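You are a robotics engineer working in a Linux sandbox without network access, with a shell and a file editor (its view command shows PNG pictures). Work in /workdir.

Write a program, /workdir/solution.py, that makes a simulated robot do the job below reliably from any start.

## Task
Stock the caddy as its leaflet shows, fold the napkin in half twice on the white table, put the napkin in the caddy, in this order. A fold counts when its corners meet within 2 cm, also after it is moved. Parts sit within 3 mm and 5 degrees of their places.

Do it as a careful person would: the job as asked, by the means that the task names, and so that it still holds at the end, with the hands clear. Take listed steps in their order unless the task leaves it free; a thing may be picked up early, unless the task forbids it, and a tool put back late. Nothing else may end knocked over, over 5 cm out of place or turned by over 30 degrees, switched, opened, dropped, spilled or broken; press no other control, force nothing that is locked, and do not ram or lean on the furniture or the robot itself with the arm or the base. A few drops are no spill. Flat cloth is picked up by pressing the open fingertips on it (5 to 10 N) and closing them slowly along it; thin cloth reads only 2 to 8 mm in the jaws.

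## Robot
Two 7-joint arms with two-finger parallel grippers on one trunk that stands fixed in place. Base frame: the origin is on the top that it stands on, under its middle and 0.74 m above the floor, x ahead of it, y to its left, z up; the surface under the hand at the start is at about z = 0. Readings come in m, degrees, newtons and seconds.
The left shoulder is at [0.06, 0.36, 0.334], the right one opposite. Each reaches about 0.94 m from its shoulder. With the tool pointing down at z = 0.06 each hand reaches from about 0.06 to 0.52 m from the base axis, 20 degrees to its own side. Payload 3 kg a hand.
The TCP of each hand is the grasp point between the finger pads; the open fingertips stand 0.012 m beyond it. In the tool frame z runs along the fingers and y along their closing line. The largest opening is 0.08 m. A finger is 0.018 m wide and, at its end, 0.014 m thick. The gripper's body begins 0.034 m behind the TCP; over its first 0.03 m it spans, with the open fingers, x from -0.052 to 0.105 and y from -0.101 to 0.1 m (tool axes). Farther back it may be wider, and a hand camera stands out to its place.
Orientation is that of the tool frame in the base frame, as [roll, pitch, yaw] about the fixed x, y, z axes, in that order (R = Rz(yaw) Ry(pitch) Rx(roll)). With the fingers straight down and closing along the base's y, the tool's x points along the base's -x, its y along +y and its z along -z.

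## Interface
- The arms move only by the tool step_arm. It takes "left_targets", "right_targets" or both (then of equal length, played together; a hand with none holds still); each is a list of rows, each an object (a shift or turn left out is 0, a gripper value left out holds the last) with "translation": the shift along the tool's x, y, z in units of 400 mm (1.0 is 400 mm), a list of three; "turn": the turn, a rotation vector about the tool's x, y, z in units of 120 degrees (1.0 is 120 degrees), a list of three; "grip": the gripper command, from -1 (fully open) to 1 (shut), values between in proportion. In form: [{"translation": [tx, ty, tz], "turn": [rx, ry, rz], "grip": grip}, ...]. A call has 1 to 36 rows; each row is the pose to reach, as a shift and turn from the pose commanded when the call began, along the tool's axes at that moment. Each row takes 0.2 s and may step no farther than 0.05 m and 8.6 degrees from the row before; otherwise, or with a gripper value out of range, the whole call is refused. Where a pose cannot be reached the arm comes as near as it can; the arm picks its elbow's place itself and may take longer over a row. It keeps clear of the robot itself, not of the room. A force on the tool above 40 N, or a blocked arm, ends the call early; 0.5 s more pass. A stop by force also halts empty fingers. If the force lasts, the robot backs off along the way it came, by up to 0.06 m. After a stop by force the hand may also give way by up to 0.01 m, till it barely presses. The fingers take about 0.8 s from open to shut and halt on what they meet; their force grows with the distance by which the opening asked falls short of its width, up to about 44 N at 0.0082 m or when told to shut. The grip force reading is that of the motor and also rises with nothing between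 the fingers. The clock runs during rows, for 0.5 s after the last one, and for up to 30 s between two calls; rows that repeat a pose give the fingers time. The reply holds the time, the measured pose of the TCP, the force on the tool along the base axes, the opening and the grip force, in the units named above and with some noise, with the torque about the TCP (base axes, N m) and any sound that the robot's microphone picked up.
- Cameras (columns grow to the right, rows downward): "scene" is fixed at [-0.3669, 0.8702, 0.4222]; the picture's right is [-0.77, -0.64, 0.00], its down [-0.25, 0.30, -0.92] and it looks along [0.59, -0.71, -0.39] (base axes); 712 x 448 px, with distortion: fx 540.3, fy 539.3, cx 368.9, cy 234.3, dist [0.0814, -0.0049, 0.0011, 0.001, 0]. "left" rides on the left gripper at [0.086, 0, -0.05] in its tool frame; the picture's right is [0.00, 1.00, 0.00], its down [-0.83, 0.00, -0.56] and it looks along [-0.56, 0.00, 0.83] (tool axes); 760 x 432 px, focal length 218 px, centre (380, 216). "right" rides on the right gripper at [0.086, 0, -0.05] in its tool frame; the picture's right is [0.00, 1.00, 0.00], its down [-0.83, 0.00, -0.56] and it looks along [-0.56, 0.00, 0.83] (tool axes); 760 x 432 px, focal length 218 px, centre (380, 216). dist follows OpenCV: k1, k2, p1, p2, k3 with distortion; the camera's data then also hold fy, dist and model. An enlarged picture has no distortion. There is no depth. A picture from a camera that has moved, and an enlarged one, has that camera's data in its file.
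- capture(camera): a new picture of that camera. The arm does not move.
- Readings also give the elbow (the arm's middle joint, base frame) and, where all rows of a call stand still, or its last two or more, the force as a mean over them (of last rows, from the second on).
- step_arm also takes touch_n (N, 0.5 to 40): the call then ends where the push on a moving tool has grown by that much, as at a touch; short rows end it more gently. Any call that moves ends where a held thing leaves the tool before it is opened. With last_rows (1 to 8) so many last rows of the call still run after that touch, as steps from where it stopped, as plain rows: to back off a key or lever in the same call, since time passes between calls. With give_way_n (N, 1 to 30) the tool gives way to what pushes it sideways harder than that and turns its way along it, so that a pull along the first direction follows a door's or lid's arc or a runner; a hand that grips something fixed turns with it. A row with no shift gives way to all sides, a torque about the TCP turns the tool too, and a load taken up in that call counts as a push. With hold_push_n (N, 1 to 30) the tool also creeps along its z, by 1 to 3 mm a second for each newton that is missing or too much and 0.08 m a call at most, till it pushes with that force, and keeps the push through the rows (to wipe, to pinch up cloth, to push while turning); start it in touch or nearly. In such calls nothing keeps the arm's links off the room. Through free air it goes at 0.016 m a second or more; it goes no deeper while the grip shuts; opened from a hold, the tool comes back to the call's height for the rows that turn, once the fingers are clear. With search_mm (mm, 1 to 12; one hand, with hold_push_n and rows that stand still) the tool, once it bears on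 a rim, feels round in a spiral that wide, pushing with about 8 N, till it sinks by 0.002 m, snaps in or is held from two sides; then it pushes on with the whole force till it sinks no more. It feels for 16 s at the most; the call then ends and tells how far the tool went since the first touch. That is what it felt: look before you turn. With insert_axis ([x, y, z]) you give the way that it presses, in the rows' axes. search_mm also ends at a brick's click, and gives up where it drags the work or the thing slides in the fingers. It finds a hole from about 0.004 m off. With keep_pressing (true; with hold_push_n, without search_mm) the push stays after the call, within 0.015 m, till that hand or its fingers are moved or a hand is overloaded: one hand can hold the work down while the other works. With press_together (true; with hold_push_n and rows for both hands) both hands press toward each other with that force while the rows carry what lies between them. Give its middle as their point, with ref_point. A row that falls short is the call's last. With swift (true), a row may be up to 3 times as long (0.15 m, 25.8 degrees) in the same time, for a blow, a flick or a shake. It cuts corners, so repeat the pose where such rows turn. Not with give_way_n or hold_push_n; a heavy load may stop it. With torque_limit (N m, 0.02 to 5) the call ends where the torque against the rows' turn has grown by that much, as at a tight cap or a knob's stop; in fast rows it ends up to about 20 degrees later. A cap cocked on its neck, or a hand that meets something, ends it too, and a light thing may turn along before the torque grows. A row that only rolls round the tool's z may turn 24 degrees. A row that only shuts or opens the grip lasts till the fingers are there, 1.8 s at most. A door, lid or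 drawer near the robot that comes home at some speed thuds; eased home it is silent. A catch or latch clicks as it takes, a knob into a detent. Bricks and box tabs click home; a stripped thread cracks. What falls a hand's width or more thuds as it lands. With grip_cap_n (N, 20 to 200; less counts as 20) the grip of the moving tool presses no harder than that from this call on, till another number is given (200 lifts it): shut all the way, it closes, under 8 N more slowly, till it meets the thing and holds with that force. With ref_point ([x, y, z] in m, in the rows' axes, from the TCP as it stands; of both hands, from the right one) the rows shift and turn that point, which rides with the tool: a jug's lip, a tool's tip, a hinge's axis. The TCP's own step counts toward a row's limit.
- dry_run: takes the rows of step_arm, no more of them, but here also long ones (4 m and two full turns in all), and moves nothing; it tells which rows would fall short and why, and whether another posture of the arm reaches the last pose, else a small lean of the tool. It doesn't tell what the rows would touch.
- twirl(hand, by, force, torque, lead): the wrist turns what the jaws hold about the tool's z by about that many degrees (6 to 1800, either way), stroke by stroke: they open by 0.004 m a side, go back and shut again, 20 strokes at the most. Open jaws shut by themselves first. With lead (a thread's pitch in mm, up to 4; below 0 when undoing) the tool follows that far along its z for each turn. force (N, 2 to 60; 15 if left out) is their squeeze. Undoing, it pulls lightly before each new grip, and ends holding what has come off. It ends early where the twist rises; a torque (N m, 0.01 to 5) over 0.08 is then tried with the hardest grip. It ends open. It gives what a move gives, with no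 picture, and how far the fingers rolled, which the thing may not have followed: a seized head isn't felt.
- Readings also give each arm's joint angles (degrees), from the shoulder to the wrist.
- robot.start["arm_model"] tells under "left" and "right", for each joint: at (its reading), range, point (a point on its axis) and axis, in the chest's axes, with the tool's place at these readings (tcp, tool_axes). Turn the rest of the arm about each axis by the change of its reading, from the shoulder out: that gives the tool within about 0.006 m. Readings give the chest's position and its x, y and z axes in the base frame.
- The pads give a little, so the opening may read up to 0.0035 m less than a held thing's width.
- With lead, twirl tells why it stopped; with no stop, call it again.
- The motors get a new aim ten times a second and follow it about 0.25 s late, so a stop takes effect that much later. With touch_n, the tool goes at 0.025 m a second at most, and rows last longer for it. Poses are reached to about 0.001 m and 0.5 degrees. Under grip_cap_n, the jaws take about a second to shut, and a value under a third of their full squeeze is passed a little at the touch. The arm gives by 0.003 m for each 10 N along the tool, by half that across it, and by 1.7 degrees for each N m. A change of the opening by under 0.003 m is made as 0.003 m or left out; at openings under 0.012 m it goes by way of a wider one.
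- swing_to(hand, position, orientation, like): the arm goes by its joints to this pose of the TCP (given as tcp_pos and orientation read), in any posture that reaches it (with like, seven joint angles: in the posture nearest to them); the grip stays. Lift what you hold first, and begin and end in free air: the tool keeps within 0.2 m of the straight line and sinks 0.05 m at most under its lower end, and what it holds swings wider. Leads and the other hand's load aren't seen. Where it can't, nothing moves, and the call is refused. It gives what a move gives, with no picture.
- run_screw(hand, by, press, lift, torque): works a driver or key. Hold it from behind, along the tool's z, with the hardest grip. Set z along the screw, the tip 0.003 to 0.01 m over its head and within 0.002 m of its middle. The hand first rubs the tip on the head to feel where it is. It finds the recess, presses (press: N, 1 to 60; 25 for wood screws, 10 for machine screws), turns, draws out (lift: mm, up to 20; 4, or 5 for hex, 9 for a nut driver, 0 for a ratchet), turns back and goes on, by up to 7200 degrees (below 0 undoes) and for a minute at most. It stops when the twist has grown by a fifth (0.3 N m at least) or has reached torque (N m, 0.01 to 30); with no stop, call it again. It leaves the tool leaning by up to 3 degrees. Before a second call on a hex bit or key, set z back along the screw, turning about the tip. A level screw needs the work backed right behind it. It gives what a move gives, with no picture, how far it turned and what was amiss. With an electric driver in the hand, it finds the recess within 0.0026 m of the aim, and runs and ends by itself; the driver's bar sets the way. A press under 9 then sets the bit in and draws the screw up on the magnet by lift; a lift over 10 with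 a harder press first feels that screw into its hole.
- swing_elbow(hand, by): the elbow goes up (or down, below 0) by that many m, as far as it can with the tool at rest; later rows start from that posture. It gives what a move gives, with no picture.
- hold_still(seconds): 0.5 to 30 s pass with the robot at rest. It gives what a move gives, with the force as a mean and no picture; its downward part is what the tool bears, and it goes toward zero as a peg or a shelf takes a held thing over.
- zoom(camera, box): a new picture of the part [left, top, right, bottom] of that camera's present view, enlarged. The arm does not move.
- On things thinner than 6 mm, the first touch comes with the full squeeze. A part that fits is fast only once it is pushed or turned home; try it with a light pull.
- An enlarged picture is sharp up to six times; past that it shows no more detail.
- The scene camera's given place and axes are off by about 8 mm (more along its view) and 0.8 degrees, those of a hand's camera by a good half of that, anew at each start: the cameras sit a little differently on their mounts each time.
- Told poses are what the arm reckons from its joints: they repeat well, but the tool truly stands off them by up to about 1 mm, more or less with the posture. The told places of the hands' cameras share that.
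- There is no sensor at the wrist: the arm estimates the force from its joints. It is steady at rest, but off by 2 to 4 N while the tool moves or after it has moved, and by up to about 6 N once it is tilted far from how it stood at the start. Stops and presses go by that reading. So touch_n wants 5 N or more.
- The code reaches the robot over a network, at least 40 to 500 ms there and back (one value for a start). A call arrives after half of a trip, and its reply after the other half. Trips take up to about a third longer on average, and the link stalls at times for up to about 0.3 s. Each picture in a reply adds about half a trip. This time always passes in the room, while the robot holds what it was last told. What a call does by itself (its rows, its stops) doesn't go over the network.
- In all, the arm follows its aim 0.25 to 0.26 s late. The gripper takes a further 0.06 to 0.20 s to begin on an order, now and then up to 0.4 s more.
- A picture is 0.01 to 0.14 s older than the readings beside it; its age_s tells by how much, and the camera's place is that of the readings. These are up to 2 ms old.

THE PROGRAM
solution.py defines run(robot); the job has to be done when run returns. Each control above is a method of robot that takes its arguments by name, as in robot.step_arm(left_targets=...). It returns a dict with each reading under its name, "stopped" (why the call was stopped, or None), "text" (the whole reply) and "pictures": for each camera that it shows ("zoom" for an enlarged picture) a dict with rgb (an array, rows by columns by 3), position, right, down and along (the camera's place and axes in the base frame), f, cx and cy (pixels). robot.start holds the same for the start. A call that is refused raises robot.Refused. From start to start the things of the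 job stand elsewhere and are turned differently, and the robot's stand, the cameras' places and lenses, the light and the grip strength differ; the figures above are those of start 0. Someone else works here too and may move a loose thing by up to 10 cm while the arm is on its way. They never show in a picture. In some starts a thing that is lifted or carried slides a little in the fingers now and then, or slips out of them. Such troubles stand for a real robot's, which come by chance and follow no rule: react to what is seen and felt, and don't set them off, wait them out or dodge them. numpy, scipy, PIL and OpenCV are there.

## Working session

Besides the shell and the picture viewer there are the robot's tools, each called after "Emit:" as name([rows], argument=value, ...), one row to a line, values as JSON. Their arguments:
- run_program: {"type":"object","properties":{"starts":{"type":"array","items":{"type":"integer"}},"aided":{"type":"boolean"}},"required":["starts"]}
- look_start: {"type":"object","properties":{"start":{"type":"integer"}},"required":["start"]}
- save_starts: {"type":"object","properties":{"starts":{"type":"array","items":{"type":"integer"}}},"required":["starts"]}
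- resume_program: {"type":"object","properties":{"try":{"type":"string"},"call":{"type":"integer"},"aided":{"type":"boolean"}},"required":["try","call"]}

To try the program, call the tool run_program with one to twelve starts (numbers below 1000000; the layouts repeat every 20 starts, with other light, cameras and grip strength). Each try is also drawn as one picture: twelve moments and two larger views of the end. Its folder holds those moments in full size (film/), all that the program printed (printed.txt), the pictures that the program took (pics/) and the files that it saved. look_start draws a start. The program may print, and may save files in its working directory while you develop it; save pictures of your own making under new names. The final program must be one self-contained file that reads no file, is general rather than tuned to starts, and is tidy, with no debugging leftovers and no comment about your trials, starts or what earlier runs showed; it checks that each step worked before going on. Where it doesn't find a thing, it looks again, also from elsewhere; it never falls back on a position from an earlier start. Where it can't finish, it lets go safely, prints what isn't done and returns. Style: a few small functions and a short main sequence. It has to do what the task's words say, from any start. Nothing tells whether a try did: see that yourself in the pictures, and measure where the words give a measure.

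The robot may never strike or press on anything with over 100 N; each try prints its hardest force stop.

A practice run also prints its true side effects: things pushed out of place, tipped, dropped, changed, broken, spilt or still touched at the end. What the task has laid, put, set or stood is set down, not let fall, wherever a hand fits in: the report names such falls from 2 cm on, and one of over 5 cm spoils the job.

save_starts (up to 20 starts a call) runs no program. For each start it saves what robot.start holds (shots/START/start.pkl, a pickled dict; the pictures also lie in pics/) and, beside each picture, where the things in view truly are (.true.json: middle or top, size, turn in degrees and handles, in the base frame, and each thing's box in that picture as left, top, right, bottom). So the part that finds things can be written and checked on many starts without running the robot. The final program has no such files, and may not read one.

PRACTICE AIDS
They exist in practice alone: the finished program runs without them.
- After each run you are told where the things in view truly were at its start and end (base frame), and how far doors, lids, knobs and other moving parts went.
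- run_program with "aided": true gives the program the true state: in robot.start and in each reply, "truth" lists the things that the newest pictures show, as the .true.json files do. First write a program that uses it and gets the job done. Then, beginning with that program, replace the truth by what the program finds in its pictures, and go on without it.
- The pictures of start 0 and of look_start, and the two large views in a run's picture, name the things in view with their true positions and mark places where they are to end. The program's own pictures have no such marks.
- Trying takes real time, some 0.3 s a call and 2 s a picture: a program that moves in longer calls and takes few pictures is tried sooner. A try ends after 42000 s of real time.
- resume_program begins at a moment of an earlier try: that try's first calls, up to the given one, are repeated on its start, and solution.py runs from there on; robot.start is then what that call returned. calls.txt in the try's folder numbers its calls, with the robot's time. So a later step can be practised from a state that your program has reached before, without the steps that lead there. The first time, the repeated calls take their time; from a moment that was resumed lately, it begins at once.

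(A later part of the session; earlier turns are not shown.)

Emit:
run_program(starts=[2,3,5,6,7,9,10,12,16,17,18,19], aided=true)

```text
start 2: the program ran to its end; ended at 622 s after 258 calls; force stops 0; side effects: tc napkin is still touched; picture: runs/079_start2/film.png
truly, at the start (base frame, m): white salt shaker middle [0.402, -0.447, 0.04], turned 90.0 degrees; black pepper shaker middle [0.402, -0.52, 0.04], turned 90.0 degrees; hot sauce bottle middle [0.402, -0.593, 0.064], turned -90.0 degrees; honey pot middle [0.328, -0.56, 0.031], turned 90.0 degrees; honey pot lid middle [0.328, -0.48, 0.021], turned 90.0 degrees; steel shaker cap middle [0.254, -0.447, 0.014], turned 90.0 degrees; steel shaker cap middle [0.254, -0.52, 0.014], turned 90.0 degrees; black sauce cap middle [0.254, -0.593, 0.015], turned 90.0 degrees; napkin middle [0.411, -0.239, 0.024], its own corners [[0.364, -0.354, 0.004], [0.411, -0.261, 0.001], [0.502, -0.132, 0.001], [0.342, -0.228, 0.006]], 22% lying open; white table top [0.365, -0.085, 0.0], turned -90.0 degrees; caddy top [0.328, -0.52, 0.006], turned -90.0 degrees; wooden table caddy middle [0.357, -0.52, 0.011], turned -90.0 degrees; leaflet middle [0.632, 0.228, 0.133], turned -94.0 degrees
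truly, at the end (base frame, m): white salt shaker middle [0.402, -0.447, 0.04], turned 90.0 degrees; black pepper shaker middle [0.402, -0.52, 0.04], turned 90.0 degrees; hot sauce bottle middle [0.402, -0.593, 0.064], turned -90.0 degrees; honey pot middle [0.328, -0.56, 0.031], turned 90.0 degrees; honey pot lid middle [0.328, -0.48, 0.021], turned 90.0 degrees; steel shaker cap middle [0.254, -0.447, 0.014], turned 90.0 degrees; steel shaker cap middle [0.254, -0.52, 0.014], turned 90.0 degrees; black sauce cap middle [0.254, -0.593, 0.015], turned 90.0 degrees; napkin middle [0.417, -0.165, 0.003], its own corners [[0.245, -0.108, 0.001], [0.462, -0.316, 0.018], [0.475, -0.316, 0.011], [0.251, -0.112, 0.001]], 47% lying open; white table top [0.365, -0.085, 0.0], turned -90.0 degrees; caddy top [0.328, -0.52, 0.006], turned -90.0 degrees; wooden table caddy middle [0.357, -0.52, 0.011], turned -90.0 degrees; leaflet middle [0.632, 0.228, 0.133], turned -94.0 degrees

start 3: the program ran to its end; ended at 620 s after 268 calls; force stops 0; side effects: none; picture: runs/079_start3/film.png
truly, at the start (base frame, m): white salt shaker middle [0.402, -0.447, 0.04], turned 90.0 degrees; black pepper shaker middle [0.402, -0.52, 0.04], turned 90.0 degrees; hot sauce bottle middle [0.402, -0.593, 0.064], turned -90.0 degrees; honey pot middle [0.328, -0.56, 0.031], turned 90.0 degrees; honey pot lid middle [0.328, -0.48, 0.021], turned 90.0 degrees; steel shaker cap middle [0.254, -0.447, 0.014], turned 90.0 degrees; steel shaker cap middle [0.254, -0.52, 0.014], turned 90.0 degrees; black sauce cap middle [0.254, -0.593, 0.015], turned 90.0 degrees; napkin middle [0.411, -0.239, 0.024], its own corners [[0.363, -0.354, 0.004], [0.411, -0.261, 0.001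], [0.502, -0.132, 0.001], [0.342, -0.228, 0.006]], 22% lying open; white table top [0.365, -0.085, 0.0], turned -90.0 degrees; caddy top [0.328, -0.52, 0.006], turned -90.0 degrees; wooden table caddy middle [0.357, -0.52, 0.011], turned -90.0 degrees; leaflet middle [0.643, 0.222, 0.133], turned -90.0 degrees
truly, at the end (base frame, m): white salt shaker middle [0.402, -0.447, 0.04], turned 90.0 degrees; black pepper shaker middle [0.402, -0.52, 0.04], turned 90.0 degrees; hot sauce bottle middle [0.402, -0.593, 0.064], turned -90.0 degrees; honey pot middle [0.328, -0.56, 0.031], turned 90.0 degrees; honey pot lid middle [0.328, -0.48, 0.021], turned 90.0 degrees; steel shaker cap middle [0.254, -0.447, 0.014], turned 90.0 degrees; steel shaker cap middle [0.254, -0.52, 0.014], turned 90.0 degrees; black sauce cap middle [0.254, -0.593, 0.015], turned 90.0 degrees; napkin middle [0.313, 0.061, 0.017], its own corners [[0.339, 0.066, 0.011], [0.348, 0.1, 0.001], [0.346, -0.058, 0.001], [0.322, -0.028, 0.032]], 22% lying open; white table top [0.365, -0.085, 0.0], turned -90.0 degrees; caddy top [0.328, -0.52, 0.006], turned -90.0 degrees; blue shorts middle [0.334, 0.352, 0.04], its own corners (two of the hem, then the upper outer ends) [[0.391, 0.168, 0.034], [0.407, 0.186, 0.042], [0.487, 0.3, 0.033], [0.487, 0.289, 0.042]], the middle of its top edge [0.495, 0.479, 0.048], 33% lying open; folded beige shorts middle [0.346, 0.325, 0.024], turned -89.0 degrees; folded grey shorts middle [0.338, 0.322, 0.008], turned -91.0 degrees; leaflet middle [0.643, 0.222, 0.133], turned -90.0 degrees; wooden table caddy middle [0.357, -0.52, 0.011], turned -90.0 degrees

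start 5: the program ran to its end; ended at 623 s after 287 calls; force stops 0; side effects: tc napkin is still touched; picture: runs/079_start5/film.png
truly, at the start (base frame, m): white salt shaker middle [0.402, -0.447, 0.04], turned 90.0 degrees; black pepper shaker middle [0.402, -0.52, 0.04], turned 90.0 degrees; hot sauce bottle middle [0.402, -0.593, 0.064], turned -90.0 degrees; honey pot middle [0.328, -0.56, 0.031], turned 90.0 degrees; honey pot lid middle [0.328, -0.48, 0.021], turned 90.0 degrees; steel shaker cap middle [0.254, -0.447, 0.014], turned 90.0 degrees; steel shaker cap middle [0.254, -0.52, 0.014], turned 90.0 degrees; black sauce cap middle [0.254, -0.593, 0.015], turned 90.0 degrees; napkin middle [0.411, -0.239, 0.024], its own corners [[0.364, -0.354, 0.004], [0.411, -0.261, 0.001], [0.502, -0.132, 0.001], [0.342, -0.228, 0.006]], 22% lying open; white table top [0.365, -0.085, 0.0], turned -90.0 degrees; caddy top [0.328, -0.52, 0.006], turned -90.0 degrees; wooden table caddy middle [0.357, -0.52, 0.011], turned -90.0 degrees; leaflet middle [0.651, 0.173, 0.133], turned -89.0 degrees
truly, at the end (base frame, m): white salt shaker middle [0.402, -0.447, 0.04], turned 90.0 degrees; black pepper shaker middle [0.402, -0.52, 0.04], turned 90.0 degrees; hot sauce bottle middle [0.402, -0.593, 0.064], turned -90.0 degrees; honey pot middle [0.328, -0.56, 0.031], turned 90.0 degrees; honey pot lid middle [0.328, -0.48, 0.021], turned 90.0 degrees; steel shaker cap middle [0.254, -0.447, 0.014], turned 90.0 degrees; steel shaker cap middle [0.254, -0.52, 0.014], turned 90.0 degrees; black sauce cap middle [0.254, -0.593, 0.015], turned 90.0 degrees; napkin middle [0.365, 0.009, 0.018], its own corners [[0.371, -0.08, 0.006],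 [0.441, -0.119, 0.001], [0.396, 0.055, 0.001], [0.301, 0.178, 0.073]], 33% lying open; white table top [0.365, -0.085, 0.0], turned -90.0 degrees; caddy top [0.328, -0.52, 0.006], turned -90.0 degrees; folded beige shorts middle [0.346, 0.325, 0.024], turned -89.0 degrees; blue shorts middle [0.334, 0.352, 0.04], its own corners (two of the hem, then the upper outer ends) [[0.391, 0.168, 0.034], [0.407, 0.186, 0.042], [0.487, 0.3, 0.033], [0.487, 0.289, 0.042]], the middle of its top edge [0.495, 0.48, 0.048], 33% lying open; folded grey shorts middle [0.338, 0.322, 0.008], turned -91.0 degrees; leaflet middle [0.651, 0.173, 0.133], turned -89.0 degrees; wooden table caddy middle [0.357, -0.52, 0.011], turned -90.0 degrees

start 6: the program ran to its end; ended at 622 s after 311 calls; force stops 0; side effects: none; picture: runs/079_start6/film.png
truly, at the start (base frame, m): white salt shaker middle [0.402, -0.447, 0.04], turned 90.0 degrees; black pepper shaker middle [0.402, -0.52, 0.04], turned 90.0 degrees; hot sauce bottle middle [0.402, -0.593, 0.064], turned -90.0 degrees; honey pot middle [0.328, -0.56, 0.031], turned 90.0 degrees; honey pot lid middle [0.328, -0.48, 0.021], turned 90.0 degrees; steel shaker cap middle [0.254, -0.447, 0.014], turned 90.0 degrees; steel shaker cap middle [0.254, -0.52, 0.014], turned 90.0 degrees; black sauce cap middle [0.254, -0.593, 0.015], turned 90.0 degrees; napkin middle [0.411, -0.239, 0.024], its own corners [[0.364, -0.354, 0.004], [0.411, -0.261, 0.001], [0.502, -0.132, 0.001], [0.342, -0.228, 0.006]], 22% lying open; white table top [0.365, -0.085, 0.0], turned -90.0 degrees; caddy top [0.328, -0.52, 0.006], turned -90.0 degrees; wooden table caddy middle [0.357, -0.52, 0.011], turned -90.0 degrees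; leaflet middle [0.67, 0.295, 0.133], turned -87.0 degrees
truly, at the end (base frame, m): white salt shaker middle [0.402, -0.447, 0.04], turned 90.0 degrees; black pepper shaker middle [0.402, -0.52, 0.04], turned 90.0 degrees; hot sauce bottle middle [0.402, -0.593, 0.064], turned -90.0 degrees; honey pot middle [0.328, -0.56, 0.031], turned 90.0 degrees; honey pot lid middle [0.328, -0.48, 0.021], turned 90.0 degrees; steel shaker cap middle [0.254, -0.447, 0.014], turned 90.0 degrees; steel shaker cap middle [0.254, -0.52, 0.014], turned 90.0 degrees; black sauce cap middle [0.254, -0.593, 0.015], turned 90.0 degrees; napkin middle [0.413, -0.168, 0.004], its own corners [[0.372, -0.268, 0.001], [0.418, -0.322, 0.005], [0.617, -0.125, 0.012], [0.344, 0.042, 0.001]], 71% lying open; white table top [0.365, -0.085, 0.0], turned -90.0 degrees; caddy top [0.328, -0.52, 0.006], turned -90.0 degrees; wooden table caddy middle [0.357, -0.52, 0.011], turned -90.0 degrees; blue shorts middle [0.334, 0.352, 0.04], its own corners (two of the hem, then the upper outer ends) [[0.391, 0.168, 0.034], [0.407, 0.186, 0.042], [0.487, 0.3, 0.033], [0.487, 0.289, 0.042]], the middle of its top edge [0.495, 0.48, 0.048], 33% lying open; folded beige shorts middle [0.346, 0.325, 0.024], turned -89.0 degrees; folded grey shorts middle [0.338, 0.322, 0.008], turned -91.0 degrees; leaflet middle [0.67, 0.295, 0.133], turned -87.0 degrees

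start 7: the program ran to its end; ended at 620 s after 274 calls; force stops 0; side effects: none; picture: runs/079_start7/film.png
truly, at the start (base frame, m): white salt shaker middle [0.402, -0.447, 0.04], turned 90.0 degrees; black pepper shaker middle [0.402, -0.52, 0.04], turned 90.0 degrees; hot sauce bottle middle [0.402, -0.593, 0.064], turned -90.0 degrees; honey pot middle [0.328, -0.56, 0.031], turned 90.0 degrees; honey pot lid middle [0.328, -0.48, 0.021], turned 90.0 degrees; steel shaker cap middle [0.254, -0.447, 0.014], turned 90.0 degrees; steel shaker cap middle [0.254, -0.52, 0.014], turned 90.0 degrees; black sauce cap middle [0.254, -0.593, 0.015], turned 90.0 degrees; napkin middle [0.411, -0.239, 0.024], its own corners [[0.364, -0.354, 0.004], [0.411, -0.261, 0.001], [0.502, -0.132, 0.001], [0.342, -0.228, 0.006]], 22% lying open; white table top [0.365, -0.085, 0.0], turned -90.0 degrees; caddy top [0.328, -0.52, 0.006], turned -90.0 degrees; wooden table caddy middle [0.357, -0.52, 0.011], turned -90.0 degrees; leaflet middle [0.639, 0.263, 0.133], turned -93.0 degrees
truly, at the end (base frame, m): white salt shaker middle [0.402, -0.447, 0.04], turned 90.0 degrees; black pepper shaker middle [0.402, -0.52, 0.04], turned 90.0 degrees; hot sauce bottle middle [0.402, -0.593, 0.064], turned -90.0 degrees; honey pot middle [0.328, -0.56, 0.031], turned 90.0 degrees; honey pot lid middle [0.328, -0.48, 0.021], turned 90.0 degrees; steel shaker cap middle [0.254, -0.447, 0.014], turned 90.0 degrees; steel shaker cap middle [0.254, -0.52, 0.014], turned 90.0 degrees; black sauce cap middle [0.254, -0.593, 0.015], turned 90.0 degrees; napkin middle [0.362, -0.11, 0.004], its own corners [[0.255, -0.109, 0.005], [0.257, -0.108, 0.002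], [0.254, -0.115, 0.013], [0.248, -0.116, 0.015]], 26% lying open; white table top [0.365, -0.085, 0.0], turned -90.0 degrees; caddy top [0.328, -0.52, 0.006], turned -90.0 degrees; wooden table caddy middle [0.357, -0.52, 0.011], turned -90.0 degrees

start 9: the program ran to its end; ended at 622 s after 319 calls; force stops 0; side effects: tc napkin is still touched; picture: runs/079_start9/film.png
truly, at the start (base frame, m): white salt shaker middle [0.402, -0.447, 0.04], turned 90.0 degrees; black pepper shaker middle [0.402, -0.52, 0.04], turned 90.0 degrees; hot sauce bottle middle [0.402, -0.593, 0.064], turned -90.0 degrees; honey pot middle [0.328, -0.56, 0.031], turned 90.0 degrees; honey pot lid middle [0.328, -0.48, 0.021], turned 90.0 degrees; steel shaker cap middle [0.254, -0.447, 0.014], turned 90.0 degrees; steel shaker cap middle [0.254, -0.52, 0.014], turned 90.0 degrees; napkin middle [0.411, -0.239, 0.024], its own corners [[0.364, -0.354, 0.004], [0.411, -0.261, 0.001], [0.502, -0.132, 0.001], [0.342, -0.228, 0.006]], 22% lying open; white table top [0.365, -0.085, 0.0], turned -90.0 degrees; caddy top [0.328, -0.52, 0.006], turned -90.0 degrees; wooden table caddy middle [0.357, -0.52, 0.011], turned -90.0 degrees; leaflet middle [0.626, 0.28, 0.133], turned -89.0 degrees
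truly, at the end (base frame, m): white salt shaker middle [0.402, -0.447, 0.04], turned 90.0 degrees; black pepper shaker middle [0.402, -0.52, 0.04], turned 90.0 degrees; hot sauce bottle middle [0.402, -0.593, 0.064], turned -90.0 degrees; honey pot middle [0.328, -0.56, 0.031], turned 90.0 degrees; honey pot lid middle [0.328, -0.48, 0.021], turned 90.0 degrees; steel shaker cap middle [0.254, -0.447, 0.014], turned 90.0 degrees; steel shaker cap middle [0.254, -0.52, 0.014], turned 90.0 degrees; black sauce cap middle [0.254, -0.593, 0.015], turned 90.0 degrees; napkin middle [0.32, 0.079, 0.028], its own corners [[0.406, 0.07, 0.006], [0.318, 0.124, 0.043], [0.325, -0.013, 0.009], [0.35, -0.084, 0.001]], 25% lying open; white table top [0.365, -0.085, 0.0], turned -90.0 degrees; caddy top [0.328, -0.52, 0.006], turned -90.0 degrees; folded beige shorts middle [0.346, 0.325, 0.024], turned -89.0 degrees; blue shorts middle [0.334, 0.352, 0.04], its own corners (two of the hem, then the upper outer ends) [[0.391, 0.168, 0.034], [0.407, 0.186, 0.042], [0.487, 0.3, 0.033], [0.487, 0.289, 0.042]], the middle of its top edge [0.495, 0.48, 0.048], 33% lying open; folded grey shorts middle [0.338, 0.322, 0.008], turned -91.0 degrees; leaflet middle [0.626, 0.28, 0.133], turned -89.0 degrees; red jar lid middle [0.296, 0.593, 0.011], turned 90.0 degrees

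start 10: the program ran to its end; ended at 621 s after 272 calls; force stops 0; side effects: none; picture: runs/079_start10/film.png
truly, at the start (base frame, m): white salt shaker middle [0.402, -0.447, 0.04], turned 90.0 degrees; black pepper shaker middle [0.402, -0.52, 0.04], turned 90.0 degrees; hot sauce bottle middle [0.402, -0.593, 0.064], turned -90.0 degrees; honey pot middle [0.328, -0.56, 0.031], turned 90.0 degrees; honey pot lid middle [0.328, -0.48, 0.021], turned 90.0 degrees; steel shaker cap middle [0.254, -0.447, 0.014], turned 90.0 degrees; steel shaker cap middle [0.254, -0.52, 0.014], turned 90.0 degrees; black sauce cap middle [0.254, -0.593, 0.015], turned 90.0 degrees; napkin middle [0.411, -0.239, 0.024], its own corners [[0.364, -0.354, 0.004], [0.411, -0.261, 0.001], [0.502, -0.132, 0.001], [0.342, -0.228, 0.006]], 22% lying open; white table top [0.365, -0.085, 0.0], turned -90.0 degrees; caddy top [0.328, -0.52, 0.006], turned -90.0 degrees; wooden table caddy middle [0.357, -0.52, 0.011], turned -90.0 degrees
truly, at the end (base frame, m): white salt shaker middle [0.402, -0.447, 0.04], turned 90.0 degrees; black pepper shaker middle [0.402, -0.52, 0.04], turned 90.0 degrees; hot sauce bottle middle [0.402, -0.593, 0.064], turned -90.0 degrees; honey pot middle [0.328, -0.56, 0.031], turned 90.0 degrees; honey pot lid middle [0.328, -0.48, 0.021], turned 90.0 degrees; steel shaker cap middle [0.254, -0.447, 0.014], turned 90.0 degrees; steel shaker cap middle [0.254, -0.52, 0.014], turned 90.0 degrees; black sauce cap middle [0.254, -0.593, 0.015], turned 90.0 degrees; napkin middle [0.358, 0.025, 0.015], its own corners [[0.354, 0.135, 0.001], [0.368, 0.01, 0.003], [0.495, -0.039, 0.017], [0.316, -0.047, 0.011]], 24% lying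 open; white table top [0.365, -0.085, 0.0], turned -90.0 degrees; caddy top [0.328, -0.52, 0.006], turned -90.0 degrees; wooden table caddy middle [0.357, -0.52, 0.011], turned -90.0 degrees; blue shorts middle [0.334, 0.352, 0.04], its own corners (two of the hem, then the upper outer ends) [[0.391, 0.168, 0.034], [0.407, 0.186, 0.042], [0.487, 0.3, 0.033], [0.487, 0.289, 0.042]], the middle of its top edge [0.495, 0.48, 0.048], 33% lying open; folded beige shorts middle [0.346, 0.325, 0.024], turned -89.0 degrees; folded grey shorts middle [0.338, 0.322, 0.008], turned -91.0 degrees; leaflet middle [0.64, 0.301, 0.133], turned -91.0 degrees

start 12: the program ran to its end; ended at 622 s after 311 calls; force stops 0; side effects: none; picture: runs/079_start12/film.png
truly, at the start (base frame, m): white salt shaker middle [0.402, -0.447, 0.04], turned 90.0 degrees; black pepper shaker middle [0.402, -0.52, 0.04], turned 90.0 degrees; hot sauce bottle middle [0.402, -0.593, 0.064], turned -90.0 degrees; honey pot middle [0.328, -0.56, 0.031], turned 90.0 degrees; honey pot lid middle [0.328, -0.48, 0.021], turned 90.0 degrees; steel shaker cap middle [0.254, -0.447, 0.014], turned 90.0 degrees; steel shaker cap middle [0.254, -0.52, 0.014], turned 90.0 degrees; black sauce cap middle [0.254, -0.593, 0.015], turned 90.0 degrees; napkin middle [0.411, -0.239, 0.024], its own corners [[0.364, -0.354, 0.004], [0.411, -0.261, 0.001], [0.502, -0.132, 0.001], [0.342, -0.228, 0.006]], 22% lying open; white table top [0.365, -0.085, 0.0], turned -90.0 degrees; caddy top [0.328, -0.52, 0.006], turned -90.0 degrees; leaflet middle [0.625, 0.179, 0.133], turned -93.0 degrees; wooden table caddy middle [0.357, -0.52, 0.011], turned -90.0 degrees
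truly, at the end (base frame, m): white salt shaker middle [0.402, -0.447, 0.04], turned 90.0 degrees; black pepper shaker middle [0.402, -0.52, 0.04], turned 90.0 degrees; hot sauce bottle middle [0.402, -0.593, 0.064], turned -90.0 degrees; honey pot middle [0.328, -0.56, 0.031], turned 90.0 degrees; honey pot lid middle [0.328, -0.48, 0.021], turned 90.0 degrees; steel shaker cap middle [0.254, -0.447, 0.014], turned 90.0 degrees; steel shaker cap middle [0.254, -0.52, 0.014], turned 90.0 degrees; black sauce cap middle [0.254, -0.593, 0.015], turned 90.0 degrees; napkin middle [0.397, -0.137, 0.005], its own corners [[0.603, -0.214, 0.003], [0.457, -0.16, 0.022], [0.178, -0.125, 0.001], [0.423, 0.048, 0.021]], 67% lying open; white table top [0.365, -0.085, 0.0], turned -90.0 degrees; caddy top [0.328, -0.52, 0.006], turned -90.0 degrees; blue shorts middle [0.334, 0.352, 0.04], its own corners (two of the hem, then the upper outer ends) [[0.391, 0.168, 0.034], [0.407, 0.186, 0.042], [0.487, 0.3, 0.033], [0.487, 0.289, 0.042]], the middle of its top edge [0.495, 0.48, 0.048], 33% lying open; folded beige shorts middle [0.346, 0.325, 0.024], turned -89.0 degrees; folded grey shorts middle [0.338, 0.322, 0.008], turned -91.0 degrees; leaflet middle [0.625, 0.179, 0.133], turned -93.0 degrees; wooden table caddy middle [0.357, -0.52, 0.011], turned -90.0 degrees

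start 16: the program ran to its end; ended at 623 s after 357 calls; force stops 0; side effects: tc napkin is still touched; picture: runs/079_start16/film.png
truly, at the start (base frame, m): white salt shaker middle [0.402, -0.447, 0.04], turned 90.0 degrees; black pepper shaker middle [0.402, -0.52, 0.04], turned 90.0 degrees; hot sauce bottle middle [0.402, -0.593, 0.064], turned -90.0 degrees; honey pot middle [0.328, -0.56, 0.031], turned 90.0 degrees; honey pot lid middle [0.328, -0.48, 0.021], turned 90.0 degrees; steel shaker cap middle [0.254, -0.447, 0.014], turned 90.0 degrees; steel shaker cap middle [0.254, -0.52, 0.014], turned 90.0 degrees; black sauce cap middle [0.254, -0.593, 0.015], turned 90.0 degrees; napkin middle [0.411, -0.239, 0.024], its own corners [[0.364, -0.354, 0.004], [0.411, -0.261, 0.001], [0.502, -0.132, 0.001], [0.342, -0.228, 0.006]], 22% lying open; white table top [0.365, -0.085, 0.0], turned -90.0 degrees; caddy top [0.328, -0.52, 0.006], turned -90.0 degrees; wooden table caddy middle [0.357, -0.52, 0.011], turned -90.0 degrees; leaflet middle [0.643, 0.296, 0.133], turned -94.0 degrees
truly, at the end (base frame, m): white salt shaker middle [0.478, -0.432, 0.04], turned 90.0 degrees; black pepper shaker middle [0.478, -0.491, 0.04], turned 91.0 degrees; hot sauce bottle middle [0.478, -0.549, 0.064], turned -89.0 degrees; honey pot middle [0.479, -0.607, 0.031], turned 90.0 degrees; honey pot lid middle [0.479, -0.607, 0.065], turned 90.0 degrees; steel shaker cap middle [0.478, -0.432, 0.072], turned 90.0 degrees; steel shaker cap middle [0.478, -0.491, 0.072], turned 89.0 degrees; black sauce cap middle [0.478, -0.549, 0.115], turned 90.0 degrees; napkin middle [0.455, -0.087, 0.215], its own corners [[0.519, -0.197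, 0.352], [0.559, -0.2, 0.06], [0.359, 0.057, 0.071], [0.369, 0.021, 0.344]], 12% lying open; white table top [0.365, -0.085, 0.0], turned -90.0 degrees; caddy top [0.329, -0.52, 0.006], turned -90.0 degrees

start 17: the program ran to its end; ended at 486 s after 287 calls; force stops 0; side effects: none; picture: runs/079_start17/film.png
truly, at the start (base frame, m): white salt shaker middle [0.402, -0.447, 0.04], turned 90.0 degrees; black pepper shaker middle [0.402, -0.52, 0.04], turned 90.0 degrees; hot sauce bottle middle [0.402, -0.593, 0.064], turned -90.0 degrees; honey pot middle [0.328, -0.56, 0.031], turned 90.0 degrees; honey pot lid middle [0.328, -0.48, 0.021], turned 90.0 degrees; steel shaker cap middle [0.254, -0.447, 0.014], turned 90.0 degrees; steel shaker cap middle [0.254, -0.52, 0.014], turned 90.0 degrees; black sauce cap middle [0.254, -0.593, 0.015], turned 90.0 degrees; napkin middle [0.411, -0.239, 0.024], its own corners [[0.364, -0.354, 0.004], [0.411, -0.261, 0.001], [0.502, -0.132, 0.001], [0.342, -0.228, 0.006]], 22% lying open; white table top [0.365, -0.085, 0.0], turned -90.0 degrees; caddy top [0.328, -0.52, 0.006], turned -90.0 degrees; wooden table caddy middle [0.357, -0.52, 0.011], turned -90.0 degrees; leaflet middle [0.675, 0.244, 0.133], turned -88.0 degrees
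truly, at the end (base frame, m): white salt shaker middle [0.478, -0.434, 0.04], turned 91.0 degrees; black pepper shaker middle [0.479, -0.49, 0.04], turned 90.0 degrees; hot sauce bottle middle [0.477, -0.549, 0.064], turned -90.0 degrees; honey pot middle [0.477, -0.607, 0.031], turned 90.0 degrees; honey pot lid middle [0.478, -0.607, 0.065], turned 91.0 degrees; steel shaker cap middle [0.478, -0.434, 0.072], turned 90.0 degrees; steel shaker cap middle [0.479, -0.49, 0.072], turned 90.0 degrees; black sauce cap middle [0.477, -0.549, 0.115], turned 90.0 degrees; napkin middle [0.319, -0.501, 0.009], its own corners [[0.237, -0.423, 0.008], [0.239, -0.424, 0.009], [0.231, -0.447, 0.021], [0.239, -0.427, 0.007]], 26% lying open; white table top [0.365, -0.085, 0.0], turned -90.0 degrees; caddy top [0.329, -0.52, 0.006], turned -90.0 degrees; wooden table caddy middle [0.358, -0.52, 0.011], turned -90.0 degrees; blue shorts middle [0.334, 0.352, 0.04], its own corners (two of the hem, then the upper outer ends) [[0.391, 0.168, 0.034], [0.407, 0.186, 0.042], [0.487, 0.3, 0.033], [0.487, 0.289, 0.042]], the middle of its top edge [0.495, 0.48, 0.048], 33% lying open; folded beige shorts middle [0.346, 0.325, 0.024], turned -89.0 degrees; folded grey shorts middle [0.338, 0.322, 0.008], turned -91.0 degrees; leaflet middle [0.675, 0.244, 0.133], turned -88.0 degrees

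start 18: the program ran to its end; ended at 621 s after 328 calls; force stops 0; side effects: none; picture: runs/079_start18/film.png
truly, at the start (base frame, m): white salt shaker middle [0.402, -0.447, 0.04], turned 90.0 degrees; black pepper shaker middle [0.402, -0.52, 0.04], turned 90.0 degrees; hot sauce bottle middle [0.402, -0.593, 0.064], turned -90.0 degrees; honey pot middle [0.328, -0.56, 0.031], turned 90.0 degrees; honey pot lid middle [0.328, -0.48, 0.021], turned 90.0 degrees; steel shaker cap middle [0.254, -0.447, 0.014], turned 90.0 degrees; steel shaker cap middle [0.254, -0.52, 0.014], turned 90.0 degrees; black sauce cap middle [0.254, -0.593, 0.015], turned 90.0 degrees; napkin middle [0.411, -0.239, 0.024], its own corners [[0.364, -0.354, 0.004], [0.411, -0.261, 0.001], [0.502, -0.132, 0.001], [0.342, -0.228, 0.006]], 22% lying open; white table top [0.365, -0.085, 0.0], turned -90.0 degrees; caddy top [0.328, -0.52, 0.006], turned -90.0 degrees; wooden table caddy middle [0.357, -0.52, 0.011], turned -90.0 degrees; leaflet middle [0.641, 0.237, 0.133], turned -93.0 degrees
truly, at the end (base frame, m): white salt shaker middle [0.478, -0.433, 0.04], turned 90.0 degrees; black pepper shaker middle [0.479, -0.491, 0.04], turned 91.0 degrees; hot sauce bottle middle [0.478, -0.549, 0.064], turned -88.0 degrees; steel shaker cap middle [0.478, -0.433, 0.072], turned 90.0 degrees; steel shaker cap middle [0.479, -0.491, 0.072], turned 89.0 degrees; napkin middle [0.358, -0.104, 0.003], its own corners [[0.361, 0.008, 0.002], [0.359, 0.004, 0.001], [0.364, -0.006, 0.018], [0.361, -0.001, 0.015]], 26% lying open; white table top [0.365, -0.085, 0.0], turned -90.0 degrees; caddy top [0.329, -0.52, 0.006], turned -90.0 degrees; folded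 beige shorts middle [0.346, 0.325, 0.024], turned -89.0 degrees; leaflet middle [0.641, 0.237, 0.133], turned -93.0 degrees; blue shorts middle [0.334, 0.352, 0.04], its own corners (two of the hem, then the upper outer ends) [[0.391, 0.168, 0.034], [0.407, 0.186, 0.042], [0.487, 0.3, 0.033], [0.487, 0.289, 0.042]], the middle of its top edge [0.495, 0.48, 0.048], 33% lying open; folded grey shorts middle [0.338, 0.322, 0.008], turned -91.0 degrees

start 19: the program ran to its end; ended at 497 s after 283 calls; force stops 0; side effects: none; picture: runs/079_start19/film.png
truly, at the start (base frame, m): white salt shaker middle [0.402, -0.447, 0.04], turned 90.0 degrees; black pepper shaker middle [0.402, -0.52, 0.04], turned 90.0 degrees; hot sauce bottle middle [0.402, -0.593, 0.064], turned -90.0 degrees; honey pot middle [0.328, -0.56, 0.031], turned 90.0 degrees; honey pot lid middle [0.328, -0.48, 0.021], turned 90.0 degrees; steel shaker cap middle [0.254, -0.447, 0.014], turned 90.0 degrees; steel shaker cap middle [0.254, -0.52, 0.014], turned 90.0 degrees; black sauce cap middle [0.254, -0.593, 0.015], turned 90.0 degrees; napkin middle [0.411, -0.239, 0.024], its own corners [[0.364, -0.354, 0.004], [0.411, -0.261, 0.001], [0.502, -0.132, 0.001], [0.342, -0.228, 0.006]], 22% lying open; white table top [0.365, -0.085, 0.0], turned -90.0 degrees; caddy top [0.328, -0.52, 0.006], turned -90.0 degrees; wooden table caddy middle [0.357, -0.52, 0.011], turned -90.0 degrees; leaflet middle [0.654, 0.254, 0.133], turned -98.0 degrees
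truly, at the end (base frame, m): white salt shaker middle [0.478, -0.433, 0.04], turned 92.0 degrees; black pepper shaker middle [0.478, -0.49, 0.04], turned 89.0 degrees; hot sauce bottle middle [0.478, -0.549, 0.064], turned -90.0 degrees; honey pot middle [0.478, -0.606, 0.031], turned 90.0 degrees; honey pot lid middle [0.478, -0.606, 0.065], turned 90.0 degrees; steel shaker cap middle [0.478, -0.433, 0.072], turned 93.0 degrees; steel shaker cap middle [0.478, -0.49, 0.072], turned 87.0 degrees; black sauce cap middle [0.478, -0.549, 0.115], turned 90.0 degrees; napkin middle [0.314, -0.496, 0.011], its own corners [[0.383, -0.441, 0.021], [0.368, -0.418, 0.034], [0.381, -0.404, 0.025], [0.384, -0.407, 0.022]], 26% lying open; white table top [0.365, -0.085, 0.0], turned -90.0 degrees; caddy top [0.328, -0.52, 0.006], turned -90.0 degrees; wooden table caddy middle [0.357, -0.52, 0.011], turned -90.0 degrees; blue shorts middle [0.334, 0.352, 0.04], its own corners (two of the hem, then the upper outer ends) [[0.391, 0.168, 0.034], [0.407, 0.186, 0.042], [0.487, 0.3, 0.033], [0.487, 0.289, 0.042]], the middle of its top edge [0.495, 0.48, 0.048], 33% lying open; folded beige shorts middle [0.346, 0.325, 0.024], turned -89.0 degrees; folded grey shorts middle [0.338, 0.322, 0.008], turned -91.0 degrees; leaflet middle [0.654, 0.254, 0.133], turned -98.0 degrees
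```

```bash
cd /workdir; ls; ls runs | tail -30; wc -l src/*; cat build.sh
```

```text
__pycache__
build.sh
chk.py
cones.py
cs.sh
dry.py
ev.sh
exp
jl.py
k1.py
k2.py
k3.py
k4.py
kin.py
leaf.py
lg.py
mont.py
names.py
off.py
pics
pr.sh
rs.sh
runs
sh.sh
shots
show.py
solution.py
sq.py
src
src_bak_ctx11
src_bak_ctx14
st.py
start0
strain.py
sub.py
t1.py
t2.py
t3.py
tools_truth.py
v1.py
v2.py
view
viz.py
061_start1
062_start1
063_start1
064_start1
065_start1
066_start1
067_start1
068_start1
069_start1
070_start1
071_start1
072_start1
073_start1
074_start1
075_start1
076_start1
077_start1
078_start1
079_start10
079_start12
079_start16
079_start17
079_start18
079_start19
079_start2
079_start3
079_start5
079_start6
079_start7
079_start9
  233 src/10_motion.py
   79 src/20_sight.py
   52 src/30_parts.py
  106 src/35_partsight.py
  159 src/40_stock.py
   75 src/50_clothsight.py
  433 src/60_cloth.py
 1137 total
#!/bin/bash
cat src/[0-8]*.py exp/dev.py "$@" > solution.py && python3 -m py_compile solution.py && date
```

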